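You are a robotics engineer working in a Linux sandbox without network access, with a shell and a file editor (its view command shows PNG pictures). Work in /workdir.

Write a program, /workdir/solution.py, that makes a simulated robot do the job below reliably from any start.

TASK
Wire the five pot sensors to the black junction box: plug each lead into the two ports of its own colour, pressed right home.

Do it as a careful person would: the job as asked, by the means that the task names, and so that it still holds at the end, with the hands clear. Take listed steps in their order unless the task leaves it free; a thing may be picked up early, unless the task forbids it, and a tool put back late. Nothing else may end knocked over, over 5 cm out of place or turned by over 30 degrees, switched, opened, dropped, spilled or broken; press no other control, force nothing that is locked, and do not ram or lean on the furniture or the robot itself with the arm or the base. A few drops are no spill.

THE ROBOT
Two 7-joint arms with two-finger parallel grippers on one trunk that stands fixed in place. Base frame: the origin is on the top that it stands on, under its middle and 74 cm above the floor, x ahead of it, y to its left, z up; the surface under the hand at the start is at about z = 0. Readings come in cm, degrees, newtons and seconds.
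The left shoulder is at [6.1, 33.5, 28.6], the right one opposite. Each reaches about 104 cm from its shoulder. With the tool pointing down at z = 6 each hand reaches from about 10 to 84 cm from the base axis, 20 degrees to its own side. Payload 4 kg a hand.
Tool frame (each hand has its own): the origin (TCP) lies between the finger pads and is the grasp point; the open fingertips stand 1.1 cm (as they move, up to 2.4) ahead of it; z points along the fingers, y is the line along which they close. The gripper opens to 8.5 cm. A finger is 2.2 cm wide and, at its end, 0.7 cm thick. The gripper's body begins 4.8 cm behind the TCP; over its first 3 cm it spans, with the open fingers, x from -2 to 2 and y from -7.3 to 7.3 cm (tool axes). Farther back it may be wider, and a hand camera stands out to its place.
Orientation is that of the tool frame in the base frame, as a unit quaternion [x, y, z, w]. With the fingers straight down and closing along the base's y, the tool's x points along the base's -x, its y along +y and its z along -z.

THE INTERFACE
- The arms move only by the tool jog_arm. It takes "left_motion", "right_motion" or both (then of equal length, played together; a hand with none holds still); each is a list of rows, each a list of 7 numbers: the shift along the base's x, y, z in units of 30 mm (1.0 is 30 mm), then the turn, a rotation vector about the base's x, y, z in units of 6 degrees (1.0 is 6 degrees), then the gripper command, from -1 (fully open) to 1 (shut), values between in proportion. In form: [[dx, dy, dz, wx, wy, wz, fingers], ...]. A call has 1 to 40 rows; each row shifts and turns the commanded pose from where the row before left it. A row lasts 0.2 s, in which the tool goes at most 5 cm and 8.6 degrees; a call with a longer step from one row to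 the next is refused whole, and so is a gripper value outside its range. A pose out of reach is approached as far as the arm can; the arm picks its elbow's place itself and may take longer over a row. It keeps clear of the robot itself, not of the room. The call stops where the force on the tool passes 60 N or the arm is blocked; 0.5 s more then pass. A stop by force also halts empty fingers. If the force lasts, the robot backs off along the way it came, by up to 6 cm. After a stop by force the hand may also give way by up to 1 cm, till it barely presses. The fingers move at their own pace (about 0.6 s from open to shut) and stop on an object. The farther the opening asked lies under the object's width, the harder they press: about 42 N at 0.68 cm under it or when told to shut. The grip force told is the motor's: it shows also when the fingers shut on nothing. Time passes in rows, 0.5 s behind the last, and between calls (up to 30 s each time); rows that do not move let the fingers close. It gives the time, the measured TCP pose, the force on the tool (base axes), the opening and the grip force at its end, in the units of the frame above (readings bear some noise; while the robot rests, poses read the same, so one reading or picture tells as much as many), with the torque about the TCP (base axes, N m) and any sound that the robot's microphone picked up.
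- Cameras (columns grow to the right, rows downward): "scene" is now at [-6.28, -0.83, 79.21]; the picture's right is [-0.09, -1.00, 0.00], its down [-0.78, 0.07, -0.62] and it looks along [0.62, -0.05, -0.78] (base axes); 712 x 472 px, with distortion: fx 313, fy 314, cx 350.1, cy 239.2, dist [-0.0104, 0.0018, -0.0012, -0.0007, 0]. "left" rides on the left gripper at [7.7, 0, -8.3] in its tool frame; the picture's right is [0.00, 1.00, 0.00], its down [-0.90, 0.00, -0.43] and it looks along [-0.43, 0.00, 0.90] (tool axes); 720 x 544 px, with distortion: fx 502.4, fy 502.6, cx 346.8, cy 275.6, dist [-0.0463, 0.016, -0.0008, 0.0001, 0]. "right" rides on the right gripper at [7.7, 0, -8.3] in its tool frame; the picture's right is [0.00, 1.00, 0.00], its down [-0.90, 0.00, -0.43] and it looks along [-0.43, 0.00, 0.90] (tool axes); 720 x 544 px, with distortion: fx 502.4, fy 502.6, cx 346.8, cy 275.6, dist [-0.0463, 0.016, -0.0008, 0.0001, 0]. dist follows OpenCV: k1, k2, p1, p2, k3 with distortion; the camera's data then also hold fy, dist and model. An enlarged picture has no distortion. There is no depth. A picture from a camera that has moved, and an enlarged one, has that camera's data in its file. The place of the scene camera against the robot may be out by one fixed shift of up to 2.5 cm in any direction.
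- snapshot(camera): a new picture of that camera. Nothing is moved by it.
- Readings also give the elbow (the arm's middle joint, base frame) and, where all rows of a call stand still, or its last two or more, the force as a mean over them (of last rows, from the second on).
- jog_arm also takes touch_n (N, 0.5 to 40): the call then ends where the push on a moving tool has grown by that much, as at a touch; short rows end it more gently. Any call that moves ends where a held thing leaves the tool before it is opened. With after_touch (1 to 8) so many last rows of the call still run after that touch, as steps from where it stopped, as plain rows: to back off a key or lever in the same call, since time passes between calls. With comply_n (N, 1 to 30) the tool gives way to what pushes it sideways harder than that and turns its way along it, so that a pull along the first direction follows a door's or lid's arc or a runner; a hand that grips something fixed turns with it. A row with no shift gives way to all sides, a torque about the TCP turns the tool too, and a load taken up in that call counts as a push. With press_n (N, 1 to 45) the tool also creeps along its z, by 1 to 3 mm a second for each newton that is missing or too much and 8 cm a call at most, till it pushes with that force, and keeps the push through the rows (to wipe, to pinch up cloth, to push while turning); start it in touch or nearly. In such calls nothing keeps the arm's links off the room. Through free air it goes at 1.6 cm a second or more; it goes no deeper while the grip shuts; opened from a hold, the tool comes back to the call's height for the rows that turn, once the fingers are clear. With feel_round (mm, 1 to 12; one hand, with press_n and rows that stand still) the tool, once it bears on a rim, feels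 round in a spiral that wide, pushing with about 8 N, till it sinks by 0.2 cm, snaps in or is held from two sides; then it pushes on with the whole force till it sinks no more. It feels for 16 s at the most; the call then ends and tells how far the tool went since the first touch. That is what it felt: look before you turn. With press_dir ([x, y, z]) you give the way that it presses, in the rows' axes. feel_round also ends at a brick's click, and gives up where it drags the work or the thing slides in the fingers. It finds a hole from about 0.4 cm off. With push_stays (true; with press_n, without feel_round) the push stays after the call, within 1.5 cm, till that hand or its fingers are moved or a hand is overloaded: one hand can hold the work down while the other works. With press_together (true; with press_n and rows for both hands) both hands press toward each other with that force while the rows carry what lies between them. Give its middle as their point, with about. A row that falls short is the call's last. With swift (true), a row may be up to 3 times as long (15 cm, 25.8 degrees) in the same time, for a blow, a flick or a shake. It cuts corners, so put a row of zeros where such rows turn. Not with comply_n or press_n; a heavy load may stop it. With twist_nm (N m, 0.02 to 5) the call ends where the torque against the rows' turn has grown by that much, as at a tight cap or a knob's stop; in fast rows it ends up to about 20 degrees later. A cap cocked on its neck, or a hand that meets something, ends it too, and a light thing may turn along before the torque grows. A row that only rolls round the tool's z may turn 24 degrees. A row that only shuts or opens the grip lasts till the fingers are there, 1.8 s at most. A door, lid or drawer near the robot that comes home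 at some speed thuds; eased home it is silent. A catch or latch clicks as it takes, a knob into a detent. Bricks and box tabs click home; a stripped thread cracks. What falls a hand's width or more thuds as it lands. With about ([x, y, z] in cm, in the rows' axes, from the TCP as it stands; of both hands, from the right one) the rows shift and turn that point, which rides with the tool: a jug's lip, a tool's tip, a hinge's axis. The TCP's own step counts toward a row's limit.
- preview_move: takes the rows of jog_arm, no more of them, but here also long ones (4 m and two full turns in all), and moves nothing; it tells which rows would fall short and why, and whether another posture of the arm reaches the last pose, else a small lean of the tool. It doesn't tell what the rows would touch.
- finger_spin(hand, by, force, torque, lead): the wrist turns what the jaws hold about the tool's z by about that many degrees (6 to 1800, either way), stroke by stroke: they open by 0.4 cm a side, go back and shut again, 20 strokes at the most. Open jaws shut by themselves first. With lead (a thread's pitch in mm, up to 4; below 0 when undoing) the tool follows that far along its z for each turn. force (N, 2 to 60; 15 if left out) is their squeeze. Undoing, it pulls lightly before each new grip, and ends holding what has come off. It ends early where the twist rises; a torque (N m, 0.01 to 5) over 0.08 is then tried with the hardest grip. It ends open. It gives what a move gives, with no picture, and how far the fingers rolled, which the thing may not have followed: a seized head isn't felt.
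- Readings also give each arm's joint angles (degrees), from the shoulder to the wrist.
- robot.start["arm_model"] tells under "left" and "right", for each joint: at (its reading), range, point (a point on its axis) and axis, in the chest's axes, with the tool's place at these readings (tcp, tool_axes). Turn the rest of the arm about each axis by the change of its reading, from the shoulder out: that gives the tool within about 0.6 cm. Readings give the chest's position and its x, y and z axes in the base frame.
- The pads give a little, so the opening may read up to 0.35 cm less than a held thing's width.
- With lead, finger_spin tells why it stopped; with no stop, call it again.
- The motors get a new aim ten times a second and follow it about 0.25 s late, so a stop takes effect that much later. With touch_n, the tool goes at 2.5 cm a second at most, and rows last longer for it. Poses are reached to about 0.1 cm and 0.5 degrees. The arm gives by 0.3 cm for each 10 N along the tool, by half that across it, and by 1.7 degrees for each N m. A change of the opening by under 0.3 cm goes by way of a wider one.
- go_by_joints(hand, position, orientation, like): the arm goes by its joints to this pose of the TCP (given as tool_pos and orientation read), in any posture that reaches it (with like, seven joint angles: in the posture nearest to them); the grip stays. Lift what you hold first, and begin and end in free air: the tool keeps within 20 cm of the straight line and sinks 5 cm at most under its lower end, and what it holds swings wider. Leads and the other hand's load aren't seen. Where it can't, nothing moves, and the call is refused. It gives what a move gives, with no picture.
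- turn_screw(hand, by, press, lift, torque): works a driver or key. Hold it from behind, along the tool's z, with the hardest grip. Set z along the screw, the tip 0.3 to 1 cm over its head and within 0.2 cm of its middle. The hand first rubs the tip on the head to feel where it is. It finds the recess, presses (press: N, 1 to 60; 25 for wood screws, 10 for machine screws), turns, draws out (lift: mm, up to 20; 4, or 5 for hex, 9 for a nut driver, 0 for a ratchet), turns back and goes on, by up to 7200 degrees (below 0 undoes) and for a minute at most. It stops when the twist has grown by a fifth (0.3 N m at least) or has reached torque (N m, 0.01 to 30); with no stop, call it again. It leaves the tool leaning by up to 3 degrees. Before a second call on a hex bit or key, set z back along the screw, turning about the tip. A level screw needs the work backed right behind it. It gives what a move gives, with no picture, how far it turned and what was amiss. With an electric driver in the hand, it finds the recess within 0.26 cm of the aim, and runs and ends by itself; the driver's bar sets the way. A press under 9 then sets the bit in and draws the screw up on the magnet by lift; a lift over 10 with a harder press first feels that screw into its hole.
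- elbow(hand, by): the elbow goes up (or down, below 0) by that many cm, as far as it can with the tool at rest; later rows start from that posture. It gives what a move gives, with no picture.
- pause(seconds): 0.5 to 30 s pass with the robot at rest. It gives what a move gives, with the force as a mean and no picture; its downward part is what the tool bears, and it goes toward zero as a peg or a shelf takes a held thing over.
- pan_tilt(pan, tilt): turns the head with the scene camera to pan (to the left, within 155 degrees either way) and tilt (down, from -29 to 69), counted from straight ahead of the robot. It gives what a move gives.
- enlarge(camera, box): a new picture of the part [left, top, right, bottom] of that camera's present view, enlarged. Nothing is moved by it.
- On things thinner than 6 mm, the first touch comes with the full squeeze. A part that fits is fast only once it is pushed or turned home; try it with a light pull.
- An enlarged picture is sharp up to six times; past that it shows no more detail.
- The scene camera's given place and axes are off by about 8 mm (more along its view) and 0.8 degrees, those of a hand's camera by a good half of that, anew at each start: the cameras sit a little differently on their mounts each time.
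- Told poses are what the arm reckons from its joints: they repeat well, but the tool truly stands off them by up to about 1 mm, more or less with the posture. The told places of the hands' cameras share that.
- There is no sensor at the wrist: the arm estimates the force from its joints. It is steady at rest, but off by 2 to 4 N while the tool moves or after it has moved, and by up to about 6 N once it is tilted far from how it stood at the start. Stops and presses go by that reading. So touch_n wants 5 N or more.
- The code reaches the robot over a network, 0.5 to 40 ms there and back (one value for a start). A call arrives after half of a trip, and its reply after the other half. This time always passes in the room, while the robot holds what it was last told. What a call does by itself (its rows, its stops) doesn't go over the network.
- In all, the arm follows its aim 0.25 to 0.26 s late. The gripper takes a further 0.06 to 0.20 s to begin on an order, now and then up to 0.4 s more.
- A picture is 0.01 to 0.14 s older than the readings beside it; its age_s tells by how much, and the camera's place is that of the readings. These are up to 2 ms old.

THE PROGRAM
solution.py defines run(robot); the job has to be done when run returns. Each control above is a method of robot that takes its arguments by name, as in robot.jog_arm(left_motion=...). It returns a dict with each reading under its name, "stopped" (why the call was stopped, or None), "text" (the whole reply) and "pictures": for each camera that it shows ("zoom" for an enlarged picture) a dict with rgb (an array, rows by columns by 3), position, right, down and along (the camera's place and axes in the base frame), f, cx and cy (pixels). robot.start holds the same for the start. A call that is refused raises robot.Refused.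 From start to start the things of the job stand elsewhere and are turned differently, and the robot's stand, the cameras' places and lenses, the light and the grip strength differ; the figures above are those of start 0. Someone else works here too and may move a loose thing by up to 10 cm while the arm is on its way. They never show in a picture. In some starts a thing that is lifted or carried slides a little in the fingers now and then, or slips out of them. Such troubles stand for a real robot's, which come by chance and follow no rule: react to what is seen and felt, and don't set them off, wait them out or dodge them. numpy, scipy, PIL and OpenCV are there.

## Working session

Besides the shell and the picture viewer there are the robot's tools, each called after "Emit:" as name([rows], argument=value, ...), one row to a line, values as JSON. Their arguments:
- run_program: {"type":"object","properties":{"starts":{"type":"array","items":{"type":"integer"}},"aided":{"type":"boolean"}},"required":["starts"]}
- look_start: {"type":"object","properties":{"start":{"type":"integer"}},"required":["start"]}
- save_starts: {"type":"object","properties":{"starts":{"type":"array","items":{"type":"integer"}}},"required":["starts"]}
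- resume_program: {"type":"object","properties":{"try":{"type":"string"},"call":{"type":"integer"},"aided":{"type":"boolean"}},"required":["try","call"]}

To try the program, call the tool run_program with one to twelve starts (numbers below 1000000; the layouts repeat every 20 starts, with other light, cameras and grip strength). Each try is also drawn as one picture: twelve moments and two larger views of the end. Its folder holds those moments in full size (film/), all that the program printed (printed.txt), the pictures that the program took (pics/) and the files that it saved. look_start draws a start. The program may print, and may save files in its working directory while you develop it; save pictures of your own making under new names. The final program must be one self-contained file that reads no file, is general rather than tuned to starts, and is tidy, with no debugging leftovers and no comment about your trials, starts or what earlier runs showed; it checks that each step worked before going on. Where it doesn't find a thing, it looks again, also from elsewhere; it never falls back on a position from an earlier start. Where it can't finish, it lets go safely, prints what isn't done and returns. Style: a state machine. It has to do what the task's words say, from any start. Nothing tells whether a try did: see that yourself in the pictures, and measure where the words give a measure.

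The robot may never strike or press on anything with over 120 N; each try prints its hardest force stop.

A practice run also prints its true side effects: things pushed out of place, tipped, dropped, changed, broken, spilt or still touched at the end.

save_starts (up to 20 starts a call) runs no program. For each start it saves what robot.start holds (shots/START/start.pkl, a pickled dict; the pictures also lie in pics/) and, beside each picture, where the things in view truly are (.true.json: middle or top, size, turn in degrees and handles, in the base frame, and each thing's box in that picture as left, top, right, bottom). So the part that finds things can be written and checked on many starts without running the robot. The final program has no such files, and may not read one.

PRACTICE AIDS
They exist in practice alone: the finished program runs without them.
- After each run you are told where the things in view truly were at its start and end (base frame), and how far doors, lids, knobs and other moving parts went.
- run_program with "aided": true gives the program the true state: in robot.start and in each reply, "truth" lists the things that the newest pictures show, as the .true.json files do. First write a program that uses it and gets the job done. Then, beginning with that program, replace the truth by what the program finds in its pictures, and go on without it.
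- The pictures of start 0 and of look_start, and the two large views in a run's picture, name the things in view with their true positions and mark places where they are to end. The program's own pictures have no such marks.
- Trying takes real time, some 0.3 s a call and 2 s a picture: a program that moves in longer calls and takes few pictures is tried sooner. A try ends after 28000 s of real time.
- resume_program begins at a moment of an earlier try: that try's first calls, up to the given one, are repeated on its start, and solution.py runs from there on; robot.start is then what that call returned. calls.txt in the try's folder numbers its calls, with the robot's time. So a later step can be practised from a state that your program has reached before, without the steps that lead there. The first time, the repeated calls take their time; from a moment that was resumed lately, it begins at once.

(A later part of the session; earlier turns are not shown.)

Emit:
run_program(starts=[120,122,123,126,127,130,131,134], aided=true)

```text
start 120: the program did not end by itself; ended at 714 s after 382 calls; force stops 0; side effects: the physics blew up; near fence is still touched; carton back top is still touched; holder pack is still touched; carton leaflet is still touched; blue lead is still touched; picture: runs/015_start120/film.png
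truly, at the start (base frame, cm): red lead middle [73.1, 46.2, 0.2]; red plug middle [64.2, 39.5, 0.7], turned 117.0 degrees; red plug middle [62.4, 43.1, 0.7], turned 117.0 degrees; yellow lead middle [66.5, -34.9, 0.3]; yellow plug middle [58.7, -43.9, 0.7], turned 129.0 degrees; yellow plug middle [55.5, -36.9, 0.7], turned 117.0 degrees; green lead middle [29.9, -36.4, 0.3]; green plug middle [30.1, -25.3, 0.7], turned -10.0 degrees; green plug middle [34.0, -26.1, 0.7], turned -10.0 degrees; blue lead middle [62.8, -46.7, 0.9]; blue plug middle [52.5, -48.7, 0.7], turned -57.0 degrees; blue plug middle [54.0, -40.6, 0.8], turned 139.0 degrees; white lead middle [59.5, 46.1, 0.3]; white plug middle [48.3, 46.4, 0.7], turned 55.0 degrees; white plug middle [50.8, 49.5, 0.7], turned 53.0 degrees; sensor bar middle [54.3, 4.0, 2.7], turned 95.0 degrees
blue, carry_to_port: the move was stopped: stopped in row 1: the simulation cannot go on; the commanded pose is now the measured one

start 122: the program ran to its end; ended at 1083 s after 594 calls; force stops 0; side effects: blue lead box is still touched; picture: runs/015_start122/film.png
truly, at the start (base frame, cm): red lead middle [73.3, 54.8, 0.2]; red plug middle [62.5, 52.4, 0.7], turned 91.0 degrees; red plug middle [62.3, 56.4, 0.7], turned 92.0 degrees; yellow lead middle [73.4, -32.6, 0.2]; yellow plug middle [62.9, -29.0, 0.7], turned 64.0 degrees; yellow plug middle [64.9, -25.5, 0.7], turned 59.0 degrees; green lead middle [47.3, -27.3, 0.3]; green plug middle [39.5, -19.4, 0.7], turned 36.0 degrees; green plug middle [42.8, -17.2, 0.7], turned 36.0 degrees; blue lead middle [69.7, -44.6, 0.3]; blue plug middle [59.0, -41.6, 0.7], turned 65.0 degrees; blue plug middle [60.8, -38.0, 0.7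], turned 65.0 degrees; white lead middle [70.6, 65.9, 0.3]; white plug middle [60.3, 61.9, 0.7], turned 103.0 degrees; white plug middle [59.6, 65.8, 0.7], turned 103.0 degrees; sensor bar middle [53.0, 17.0, 2.7], turned 105.0 degrees
truly, at the end (base frame, cm): red lead middle [60.4, 7.6, 6.2]; red plug middle [61.0, 14.4, 5.1], turned 11.0 degrees; red plug middle [54.7, 4.2, 5.4], turned -17.0 degrees; yellow lead middle [29.2, 8.0, 1.7]; yellow plug middle [32.1, 0.7, 1.2], turned 129.0 degrees; yellow plug middle [36.8, 1.9, 1.2], turned -112.0 degrees; green lead middle [55.8, 8.0, 7.5]; green plug middle [62.2, 9.9, 5.2], turned 13.0 degrees; green plug middle [51.3, 16.5, 5.3], turned -70.0 degrees; blue lead middle [31.6, -5.1, 21.3]; blue plug middle [33.3, -3.7, 2.2], turned -22.0 degrees; blue plug middle [38.4, -5.1, 36.5], turned -29.0 degrees; white lead middle [51.9, 22.1, 7.1]; white plug middle [59.8, 18.8, 5.1], turned 13.0 degrees; white plug middle [48.0, 28.9, 5.3], turned -4.0 degrees; sensor bar middle [53.0, 17.0, 2.7], turned 105.0 degrees
yellow, carry_to_port: the move was stopped: stopped in row 1 (left hand): the held thing left the tool; the commanded pose is now the measured one
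yellow, hand_over: the left hand does not hold the plug alone
yellow, hand_over: the left hand does not hold the plug alone
yellow, hand_over: the free plug does not stand still on its pin
yellow, hand_over: the free plug does not stand still on its pin
yellow, hand_over: the free plug does not stand still on its pin
yellow, hand_over: the free plug does not stand still on its pin
blue, hand_over: the left hand does not hold the plug alone
Traceback (most recent call last):
  File "solution.py", line 1527, in run
    try: J.run()
         ~~~~~^^
  File "solution.py", line 879, in run
    state = state()
  File "solution.py", line 1480, in g
    if self.rig.reading.get('time',0)>CAP: raise RuntimeError('time cap')
                                           ^^^^^^^^^^^^^^^^^^^^^^^^^^^^^^
RuntimeError: time cap

start 123: the program ran to its end; ended at 1080 s after 515 calls; force stops 0; side effects: none; picture: runs/015_start123/film.png
truly, at the start (base frame, cm): red lead middle [48.9, 36.0, 0.3]; red plug middle [37.8, 34.8, 0.7], turned 87.0 degrees; red plug middle [38.1, 38.8, 0.7], turned 88.0 degrees; yellow lead middle [61.2, -30.2, 0.3]; yellow plug middle [52.8, -37.3, 0.7], turned 122.0 degrees; yellow plug middle [50.8, -33.9, 0.7], turned 125.0 degrees; green lead middle [46.1, -35.3, 0.3]; green plug middle [50.9, -25.7, 0.7], turned -29.0 degrees; green plug middle [54.3, -27.7, 0.7], turned -28.0 degrees; blue lead middle [64.2, -52.5, 0.3]; blue plug middle [53.2, -51.4, 0.7], turned 76.0 degrees; blue plug middle [54.3, -47.5, 0.7], turned 76.0 degrees; white lead middle [57.8, 40.5, 0.3]; white plug middle [47.3, 43.9, 0.7], turned 63.0 degrees; white plug middle [49.2, 47.4, 0.7], turned 63.0 degrees; sensor bar middle [52.7, 5.2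, 2.7], turned 82.0 degrees
truly, at the end (base frame, cm): red lead middle [39.3, 2.8, 1.6]; red plug middle [35.4, -3.2, 1.5], turned 153.0 degrees; red plug middle [37.3, -6.5, 0.8], turned 37.0 degrees; yellow lead middle [56.6, -0.6, 8.4]; yellow plug middle [60.3, 8.7, 5.2], turned -9.0 degrees; yellow plug middle [50.1, -0.9, 5.4], turned -73.0 degrees; green lead middle [52.2, -3.2, 7.6]; green plug middle [58.3, -4.9, 5.1], turned -33.0 degrees; green plug middle [51.0, 5.5, 5.3], turned -59.0 degrees; blue lead middle [64.2, -52.5, 0.3]; blue plug middle [53.2, -51.4, 0.7], turned 76.0 degrees; blue plug middle [54.3, -47.5, 0.7], turned 76.0 degrees; white lead middle [34.8, -13.9, 1.3]; white plug middle [34.2, -6.6, 0.7], turned -16.0 degrees; white plug middle [41.8, -3.2, 1.9], turned -90.0 degrees; sensor bar middle [52.7, 5.2, 2.7], turned 82.0 degrees
red, hand_over: the left hand does not hold the plug alone
red, hand_over: the left hand does not hold the plug alone
red, pick_up: the right hand cannot reach [34. -5. 14.]
red, pick_up: the right hand cannot reach [34. -5. 14.]
red, pick_up: the right hand cannot reach [34. -5. 14.]
red, pick_up: the right hand cannot reach [34. -5. 14.]
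red, pick_up: the right hand cannot reach [34. -5. 14.]
white, lay_down: the move was stopped: stopped in row 12 (left hand): the arm was blocked; the commanded pose is now the measured one
white, lay_down: the move was stopped: stopped in row 6 (left hand): the arm was blocked; the commanded pose is now the measured one
white, set_down: the move was stopped: stopped in row 28 (left hand): the arm was blocked; the commanded pose is now the measured one
white, lay_down: the move was stopped: stopped in row 4 (left hand): the arm was blocked; the commanded pose is now the measured one
white, lay_down: the move was stopped: stopped in row 4 (left hand): the arm was blocked; the commanded pose is now the measured one
white, set_down: the move was stopped: stopped in row 4 (left hand): the arm was blocked (upper arm on something outside); the commanded pose is now the measured one
white, hand_over: the free plug does not stand still on its pin
blue, search: the lead is not to be seen
blue, search: the lead is not to be seen
blue, search: the lead is not to be seen
blue, search: the lead is not to be seen
blue, search: the lead is not to be seen
blue, search: the lead is not to be seen
blue, search: the lead is not to be seen
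Traceback (most recent call last):
  File "solution.py", line 1527, in run
    try: J.run()
         ~~~~~^^
  File "solution.py", line 879, in run
    state = state()
  File "solution.py", line 1480, in g
    if self.rig.reading.get('time',0)>CAP: raise RuntimeError('time cap')
                                           ^^^^^^^^^^^^^^^^^^^^^^^^^^^^^^
RuntimeError: time cap

start 126: the program ran to its end; ended at 950 s after 478 calls; force stops 1, the hardest at 137 N; side effects: none; picture: runs/015_start126/film.png
truly, at the start (base frame, cm): red lead middle [74.2, 34.1, 0.2]; red plug middle [64.3, 29.1, 0.7], turned 103.0 degrees; red plug middle [63.2, 33.0, 0.7], turned 104.0 degrees; yellow lead middle [64.4, -47.4, 0.4]; yellow plug middle [54.4, -42.6, 0.7], turned 15.0 degrees; yellow plug middle [56.7, -39.4, 0.7], turned 58.0 degrees; green lead middle [37.9, -38.3, 0.3]; green plug middle [35.3, -27.5, 0.7], turned 5.0 degrees; green plug middle [39.2, -27.3, 0.7], turned 5.0 degrees; blue lead middle [60.8, -53.0, 0.3]; blue plug middle [50.1, -55.9, 0.7], turned 97.0 degrees; blue plug middle [49.8, -51.9, 0.7], turned 97.0 degrees; white lead middle [55.9, 47.6, 0.3]; white plug middle [44.9, 47.1, 0.7], turned 84.0 degrees; white plug middle [45.4, 51.0, 0.7], turned 84.0 degrees; sensor bar middle [53.4, -0.9, 2.7], turned 95.0 degrees
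truly, at the end (base frame, cm): red lead middle [59.6, -8.8, 15.0]; red plug middle [52.8, -13.8, 5.3], turned -70.0 degrees; red plug middle [60.8, -4.8, 5.1], turned -10.0 degrees; yellow lead middle [64.0, -47.5, 0.4]; yellow plug middle [54.4, -42.6, 0.7], turned 34.0 degrees; yellow plug middle [55.1, -41.2, 0.7], turned 77.0 degrees; green lead middle [54.8, -10.4, 7.7]; green plug middle [61.2, -9.5, 5.2], turned 4.0 degrees; green plug middle [51.6, -1.0, 5.3], turned -58.0 degrees; blue lead middle [60.8, -53.0, 0.3]; blue plug middle [50.1, -55.9, 0.7], turned 97.0 degrees; blue plug middle [49.8, -51.9, 0.7], turned 96.0 degrees; white lead middle [26.2, -12.1, 0.7]; white plug middle [35.3, -14.1, 1.0], turned -61.0 degrees; white plug middle [33.8, -1.4, 0.7], turned -171.0 degrees; sensor bar middle [53.4, -0.9, 2.7], turned 95.0 degrees
white, lay_down: the move was stopped: stopped in row 13 (left hand): the arm was blocked; the commanded pose is now the measured one
white, lay_down: the move was stopped: stopped in row 7 (left hand): the arm was blocked; the commanded pose is now the measured one
white, hand_over: the free plug does not stand still on its pin
white, hand_over: the free plug does not stand still on its pin
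white, pick_up: the right hand cannot reach [34. -2. 14.]
white, pick_up: the right hand cannot reach [34. -2. 14.]
white, pick_up: the right hand cannot reach [34. -2. 14.]
yellow, pick_up: no plug of the lead is within reach
yellow, pick_up: no plug of the lead is within reach
yellow, pick_up: no plug of the lead is within reach
yellow, pick_up: no plug of the lead is within reach
yellow, pick_up: no plug of the lead is within reach
yellow, pick_up: no plug of the lead is within reach
yellow, pick_up: no plug of the lead is within reach
blue, search: the lead is not to be seen
blue, search: the lead is not to be seen
blue, search: the lead is not to be seen
blue, search: the lead is not to be seen
blue, search: the lead is not to be seen
blue, search: the lead is not to be seen
blue, search: the lead is not to be seen
Not pressed home: the yellow lead's junction box plug, the yellow lead's sensor plug, the blue lead's junction box plug, the blue lead's sensor plug, the white lead's junction box plug, the white lead's sensor plug

start 127: the program ran to its end; ended at 1058 s after 627 calls; force stops 0; side effects: yellow lead sensor is still touched; yellow lead is still touched; picture: runs/015_start127/film.png
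truly, at the start (base frame, cm): red lead middle [51.2, 49.7, 0.3]; red plug middle [43.9, 41.4, 0.7], turned 130.0 degrees; red plug middle [41.4, 44.6, 0.7], turned 132.0 degrees; yellow lead middle [66.2, -28.8, 0.3]; yellow plug middle [55.8, -32.4, 0.7], turned 100.0 degrees; yellow plug middle [55.2, -28.5, 0.7], turned 101.0 degrees; green lead middle [40.1, -44.7, 0.3]; green plug middle [39.8, -33.7, 0.7], turned -8.0 degrees; green plug middle [43.8, -34.3, 0.7], turned -8.0 degrees; blue lead middle [66.6, -39.1, 0.3]; blue plug middle [55.5, -40.2, 0.7], turned 87.0 degrees; blue plug middle [55.9, -36.2, 0.7], turned 87.0 degrees; white lead middle [56.4, 59.0, 0.3]; white plug middle [47.7, 52.2, 0.7], turned 125.0 degrees; white plug middle [45.9, 55.6, 0.7], turned 120.0 degrees; sensor bar middle [53.1, 10.0, 2.7], turned 97.0 degrees
truly, at the end (base frame, cm): red lead middle [32.5, 9.9, 1.3]; red plug middle [35.9, 13.5, 0.7], turned 72.0 degrees; red plug middle [33.2, 19.3, 0.7], turned 91.0 degrees; yellow lead middle [38.5, -28.0, 46.9]; yellow plug middle [32.4, -28.0, 41.6], turned -52.0 degrees; yellow plug middle [40.8, -27.5, 32.3], turned 47.0 degrees; green lead middle [54.6, 0.5, 7.7]; green plug middle [61.1, 1.7, 5.1], turned 4.0 degrees; green plug middle [51.3, 9.8, 5.4], turned -70.0 degrees; blue lead middle [66.6, -39.1, 0.3]; blue plug middle [55.5, -40.2, 0.7], turned 87.0 degrees; blue plug middle [55.9, -36.2, 0.7], turned 87.0 degrees; white lead middle [52.6, 15.2, 7.7]; white plug middle [60.0, 10.8, 5.1], turned 8.0 degrees; white plug middle [49.8, 22.5, 5.3], turned -12.0 degrees
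red, hand_over: the left hand does not hold the plug alone
red, hand_over: the left hand does not hold the plug alone
red, hand_over: the free plug does not stand still on its pin
red, hand_over: the free plug does not stand still on its pin
red, hand_over: the free plug does not stand still on its pin
red, hand_over: the free plug does not stand still on its pin
red, hand_over: the free plug does not stand still on its pin
yellow, carry_to_port: the move was stopped: stopped in row 8 (left hand): the held thing left the tool; the commanded pose is now the measured one
yellow, hand_over: the free plug does not stand still on its pin
Traceback (most recent call last):
  File "solution.py", line 1527, in run
    try: J.run()
         ~~~~~^^
  File "solution.py", line 879, in run
    state = state()
  File "solution.py", line 1480, in g
    if self.rig.reading.get('time',0)>CAP: raise RuntimeError('time cap')
                                           ^^^^^^^^^^^^^^^^^^^^^^^^^^^^^^
RuntimeError: time cap

start 130: the program ran to its end; ended at 80 s after 44 calls; force stops 0; side effects: none; picture: runs/015_start130/film.png
truly, at the start (base frame, cm): red lead middle [71.3, 51.9, 0.3]; red plug middle [62.7, 44.9, 0.7], turned 121.0 degrees; red plug middle [60.8, 48.4, 0.7], turned 121.0 degrees; yellow lead middle [62.6, -38.6, 0.5]; yellow plug middle [51.7, -36.9, 0.7], turned 73.0 degrees; yellow plug middle [52.6, -34.1, 0.7], turned 68.0 degrees; green lead middle [27.9, -40.3, 0.3]; green plug middle [26.9, -29.2, 0.7], turned -3.0 degrees; green plug middle [30.8, -29.6, 0.7], turned -3.0 degrees; blue lead middle [66.3, -37.6, 0.4]; blue plug middle [59.2, -46.3, 0.7], turned 42.0 degrees; blue plug middle [56.8, -43.2, 0.7], turned 41.0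 degrees; white lead middle [50.6, 63.6, 0.3]; white plug middle [40.2, 59.7, 0.7], turned 102.0 degrees; white plug middle [39.5, 63.6, 0.7], turned 102.0 degrees; sensor bar middle [51.2, 11.3, 2.7], turned 98.0 degrees
truly, at the end (base frame, cm): red lead middle [71.3, 51.9, 0.3]; red plug middle [60.8, 48.4, 0.7], turned 121.0 degrees; yellow plug middle [51.7, -36.9, 0.7], turned 73.0 degrees; yellow plug middle [52.6, -34.1, 0.7], turned 68.0 degrees; green lead middle [27.9, -40.3, 0.3]; green plug middle [26.9, -29.2, 0.7], turned -3.0 degrees; green plug middle [30.8, -29.6, 0.7], turned -3.0 degrees; blue lead middle [66.3, -37.6, 0.4]; white lead middle [50.6, 63.6, 0.3]; white plug middle [40.2, 59.7, 0.7], turned 102.0 degrees; white plug middle [39.5, 63.6, 0.7], turned 102.0 degrees; sensor bar middle [51.2, 11.3, 2.7], turned 98.0 degrees
board, survey: the right hand cannot reach [ 50. -17.  33.]
board, survey: the right hand cannot reach [ 36. -24.  28.]
board, survey: the right hand cannot reach [ 36. -24.  28.]
board, finish: the right hand cannot reach [ 36. -24.  30.]
Not pressed home: the red lead's junction box plug, the red lead's sensor plug, the yellow lead's junction box plug, the yellow lead's sensor plug, the green lead's junction box plug, the green lead's sensor plug, the blue lead's junction box plug, the blue lead's sensor plug, the white lead's junction box plug, the white lead's sensor plug

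start 131: the program ran to its end; ended at 334 s after 194 calls; force stops 0; side effects: none; picture: runs/015_start131/film.png
truly, at the start (base frame, cm): red lead middle [52.6, 46.8, 0.4]; red plug middle [44.6, 39.0, 0.7], turned 107.0 degrees; red plug middle [42.4, 42.4, 0.7], turned 126.0 degrees; yellow lead middle [65.2, -38.3, 0.3]; yellow plug middle [54.8, -42.3, 0.7], turned 102.0 degrees; yellow plug middle [54.1, -38.3, 0.7], turned 103.0 degrees; green lead middle [31.7, -54.2, 0.3]; green plug middle [27.1, -44.1, 0.7], turned 16.0 degrees; green plug middle [31.0, -43.2, 0.7], turned 16.0 degrees; blue lead middle [75.5, -62.7, 0.0]; blue plug middle [64.4, -63.3, 0.7], turned 72.0 degrees; blue plug middle [64.9, -59.3, 0.7], turned 75.0 degrees; white lead middle [48.6, 41.1, 0.3]; white plug middle [40.8, 33.2, 0.7], turned 127.0 degrees; white plug middle [38.5, 36.5, 0.7], turned 127.0 degrees; sensor bar middle [50.5, -2.6, 2.7], turned 66.0 degrees
truly, at the end (base frame, cm): red lead middle [33.8, -0.6, 0.5]; red plug middle [31.7, -5.8, 0.7], turned -122.0 degrees; red plug middle [23.1, -2.8, 0.7], turned 53.0 degrees; yellow lead middle [65.2, -38.3, 0.3]; yellow plug middle [54.8, -42.3, 0.7], turned 102.0 degrees; yellow plug middle [54.1, -38.3, 0.7], turned 103.0 degrees; green lead middle [47.3, -12.1, 7.9]; green plug middle [53.1, -13.9, 5.2], turned -5.0 degrees; green plug middle [48.8, -1.9, 5.3], turned -102.0 degrees; blue lead middle [75.5, -62.7, 0.0]; blue plug middle [64.4, -63.3, 0.7], turned 72.0 degrees; blue plug middle [64.9, -59.3, 0.7], turned 75.0 degrees; white plug middle [38.5, 36.6, 0.7], turned 132.0 degrees; sensor bar middle [50.5, -2.6, 2.7], turned 66.0 degrees
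red, hand_over: the left hand does not hold the plug alone
red, recover: the left hand has no clear way to [40. 48. 30.]
red, recover: the left hand has no clear way to [40. 48. 30.]
red, recover: the left hand has no clear way to [40. 48. 30.]
red, recover: the left hand has no clear way to [40. 48. 30.]
red, recover: the left hand has no clear way to [40. 48. 30.]
red, recover: the left hand has no clear way to [40. 48. 30.]
red, recover: the left hand has no clear way to [40. 48. 30.]
red, recover: the left hand has no clear way to [40. 48. 30.]
red, recover: the left hand has no clear way to [40. 48. 30.]
red, recover: the left hand has no clear way to [40. 48. 30.]
red, recover: the left hand has no clear way to [40. 48. 30.]
red, recover: the left hand has no clear way to [40. 48. 30.]
red, recover: the left hand has no clear way to [40. 48. 30.]
red, finish: the left hand has no clear way to [40. 48. 30.]
Not pressed home: the red lead's junction box plug, the red lead's sensor plug, the yellow lead's junction box plug, the yellow lead's sensor plug, the blue lead's junction box plug, the blue lead's sensor plug, the white lead's junction box plug, the white lead's sensor plug

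start 134: the program ran to its end; ended at 1056 s after 518 calls; force stops 1, the hardest at 183 N; side effects: none; picture: runs/015_start134/film.png
truly, at the start (base frame, cm): red lead middle [53.4, 57.1, 0.3]; red plug middle [42.3, 57.8, 0.7], turned 78.0 degrees; red plug middle [43.3, 61.7, 0.7], turned 78.0 degrees; yellow lead middle [73.8, -36.3, 0.5]; yellow plug middle [63.4, -32.8, 0.7], turned 51.0 degrees; yellow plug middle [64.5, -30.6, 0.7], turned -21.0 degrees; green lead middle [39.8, -30.0, 0.3]; green plug middle [39.4, -19.0, 0.7], turned -7.0 degrees; green plug middle [43.4, -19.6, 0.7], turned -7.0 degrees; blue lead middle [70.8, -35.3, 0.3]; blue plug middle [62.9, -43.1, 0.7], turned 123.0 degrees; blue plug middle [60.5, -39.5, 0.7], turned 123.0 degrees; white lead middle [71.5, 67.7, 0.3]; white plug middle [61.6, 62.6, 0.7], turned 109.0 degrees; white plug middle [60.5, 66.4, 0.7], turned 109.0 degrees; sensor bar middle [49.9, 13.1, 2.7], turned 103.0 degrees
truly, at the end (base frame, cm): red lead middle [18.5, 18.5, 1.0]; red plug middle [28.7, 20.1, 0.7], turned 93.0 degrees; red plug middle [29.5, 17.1, 0.9], turned 115.0 degrees; yellow lead middle [73.8, -36.3, 0.5]; yellow plug middle [63.4, -32.8, 0.7], turned 51.0 degrees; yellow plug middle [64.5, -30.6, 0.7], turned -21.0 degrees; green lead middle [20.5, 14.2, 1.0]; green plug middle [24.3, 26.9, 0.7], turned -23.0 degrees; green plug middle [31.0, 13.8, 0.7], turned 2.0 degrees; blue lead middle [70.8, -35.3, 0.3]; blue plug middle [62.9, -43.1, 0.7], turned 123.0 degrees; blue plug middle [60.5, -39.5, 0.7], turned 123.0 degrees; white lead middle [71.5, 67.7, 0.3]; white plug middle [61.6, 62.6, 0.7], turned 109.0 degrees; white plug middle [60.5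, 66.4, 0.7], turned 109.0 degrees; sensor bar middle [49.9, 13.1, 2.7], turned 103.0 degrees
green, carry_to_port: the move was stopped: stopped in row 8 (right hand): the force on the tool passed its limit at 183 N (the readings are from after the stop); the commanded pose is now the measured one
green, hand_over: the right hand does not hold the plug alone
green, hand_over: the right hand does not hold the plug alone
green, hand_over: the right hand does not hold the plug alone
green, hand_over: the right hand does not hold the plug alone
green, hand_over: the free plug does not stand still on its pin
green, hand_over: the free plug does not stand still on its pin
red, hand_over: the right hand does not hold the plug alone
red, hand_over: the right hand does not hold the plug alone
red, hand_over: the right hand does not hold the plug alone
red, hand_over: the right hand does not hold the plug alone
red, hand_over: the right hand does not hold the plug alone
red, hand_over: the free plug does not stand still on its pin
Traceback (most recent call last):
  File "solution.py", line 1527, in run
    try: J.run()
         ~~~~~^^
  File "solution.py", line 879, in run
    state = state()
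  File "solution.py", line 1480, in g
    if self.rig.reading.get('time',0)>CAP: raise RuntimeError('time cap')
                                           ^^^^^^^^^^^^^^^^^^^^^^^^^^^^^^
RuntimeError: time cap
```

```bash
cd /workdir; ls; ls -d */ | head -50; wc -l src/*.py; cat dev/v.sh; cat build.sh
```

```text
build.sh
dev
pics
runs
shots
solution.py
src
src_v1
start0
view
dev/
pics/
runs/
shots/
src/
src_v1/
start0/
view/
   65 src/a_base.py
   72 src/b_kin.py
   89 src/c_rig.py
   75 src/d_view.py
   83 src/e_board.py
  206 src/e_plug.py
  117 src/f_plan.py
   86 src/g_eyes.py
  622 src/h_job.py
 1415 total
#!/bin/bash
# v.sh RUN [from to] : events only, or all lines between two call numbers
f=$(ls -d /workdir/runs/$1)/dbg.txt
if [ -z "$2" ]; then awk '/^#/{n=$1} /^==|^\*\*|^--/{print n, $0} /heard|stopped/{sub(/jog_arm.*!!/,"");print}' $f | grep -v "changed by as much\|track_board.*None\|== .* \(let_go\|push_in\|carry_to_port\|lay_down\)" | sed 's/ held=.*//; s/TRUTH/T/; s/| stopped in row 3.*//; s/the .* tool went since the first touch://; s/  */ /g; s/, /,/g; s/ == / /; s/ -- / /'| tr -d "'" | cut -c1-${W:-190}
else awk -v a=$2 -v b=$3 '/^#/{n=substr($1,2)+0} n>=a&&n<=b' $f | sed 's/ [0-9.]*s t=/ t=/; s/jog_arm/jog/; s/go_by_joints/gbj/; s/, /,/g' | cut -c1-${W:-230}; fi
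#!/bin/bash
cd /workdir
if [ "$1" = final ]; then cat src/*.py > solution.py; else cat src/*.py dev/dbg.py dev/wrap.py > solution.py; [ -n "$1" ] && sed -i "s/^LIMIT=None/LIMIT=$1/" solution.py; fi
python -c "import ast;ast.parse(open('solution.py').read())"
```

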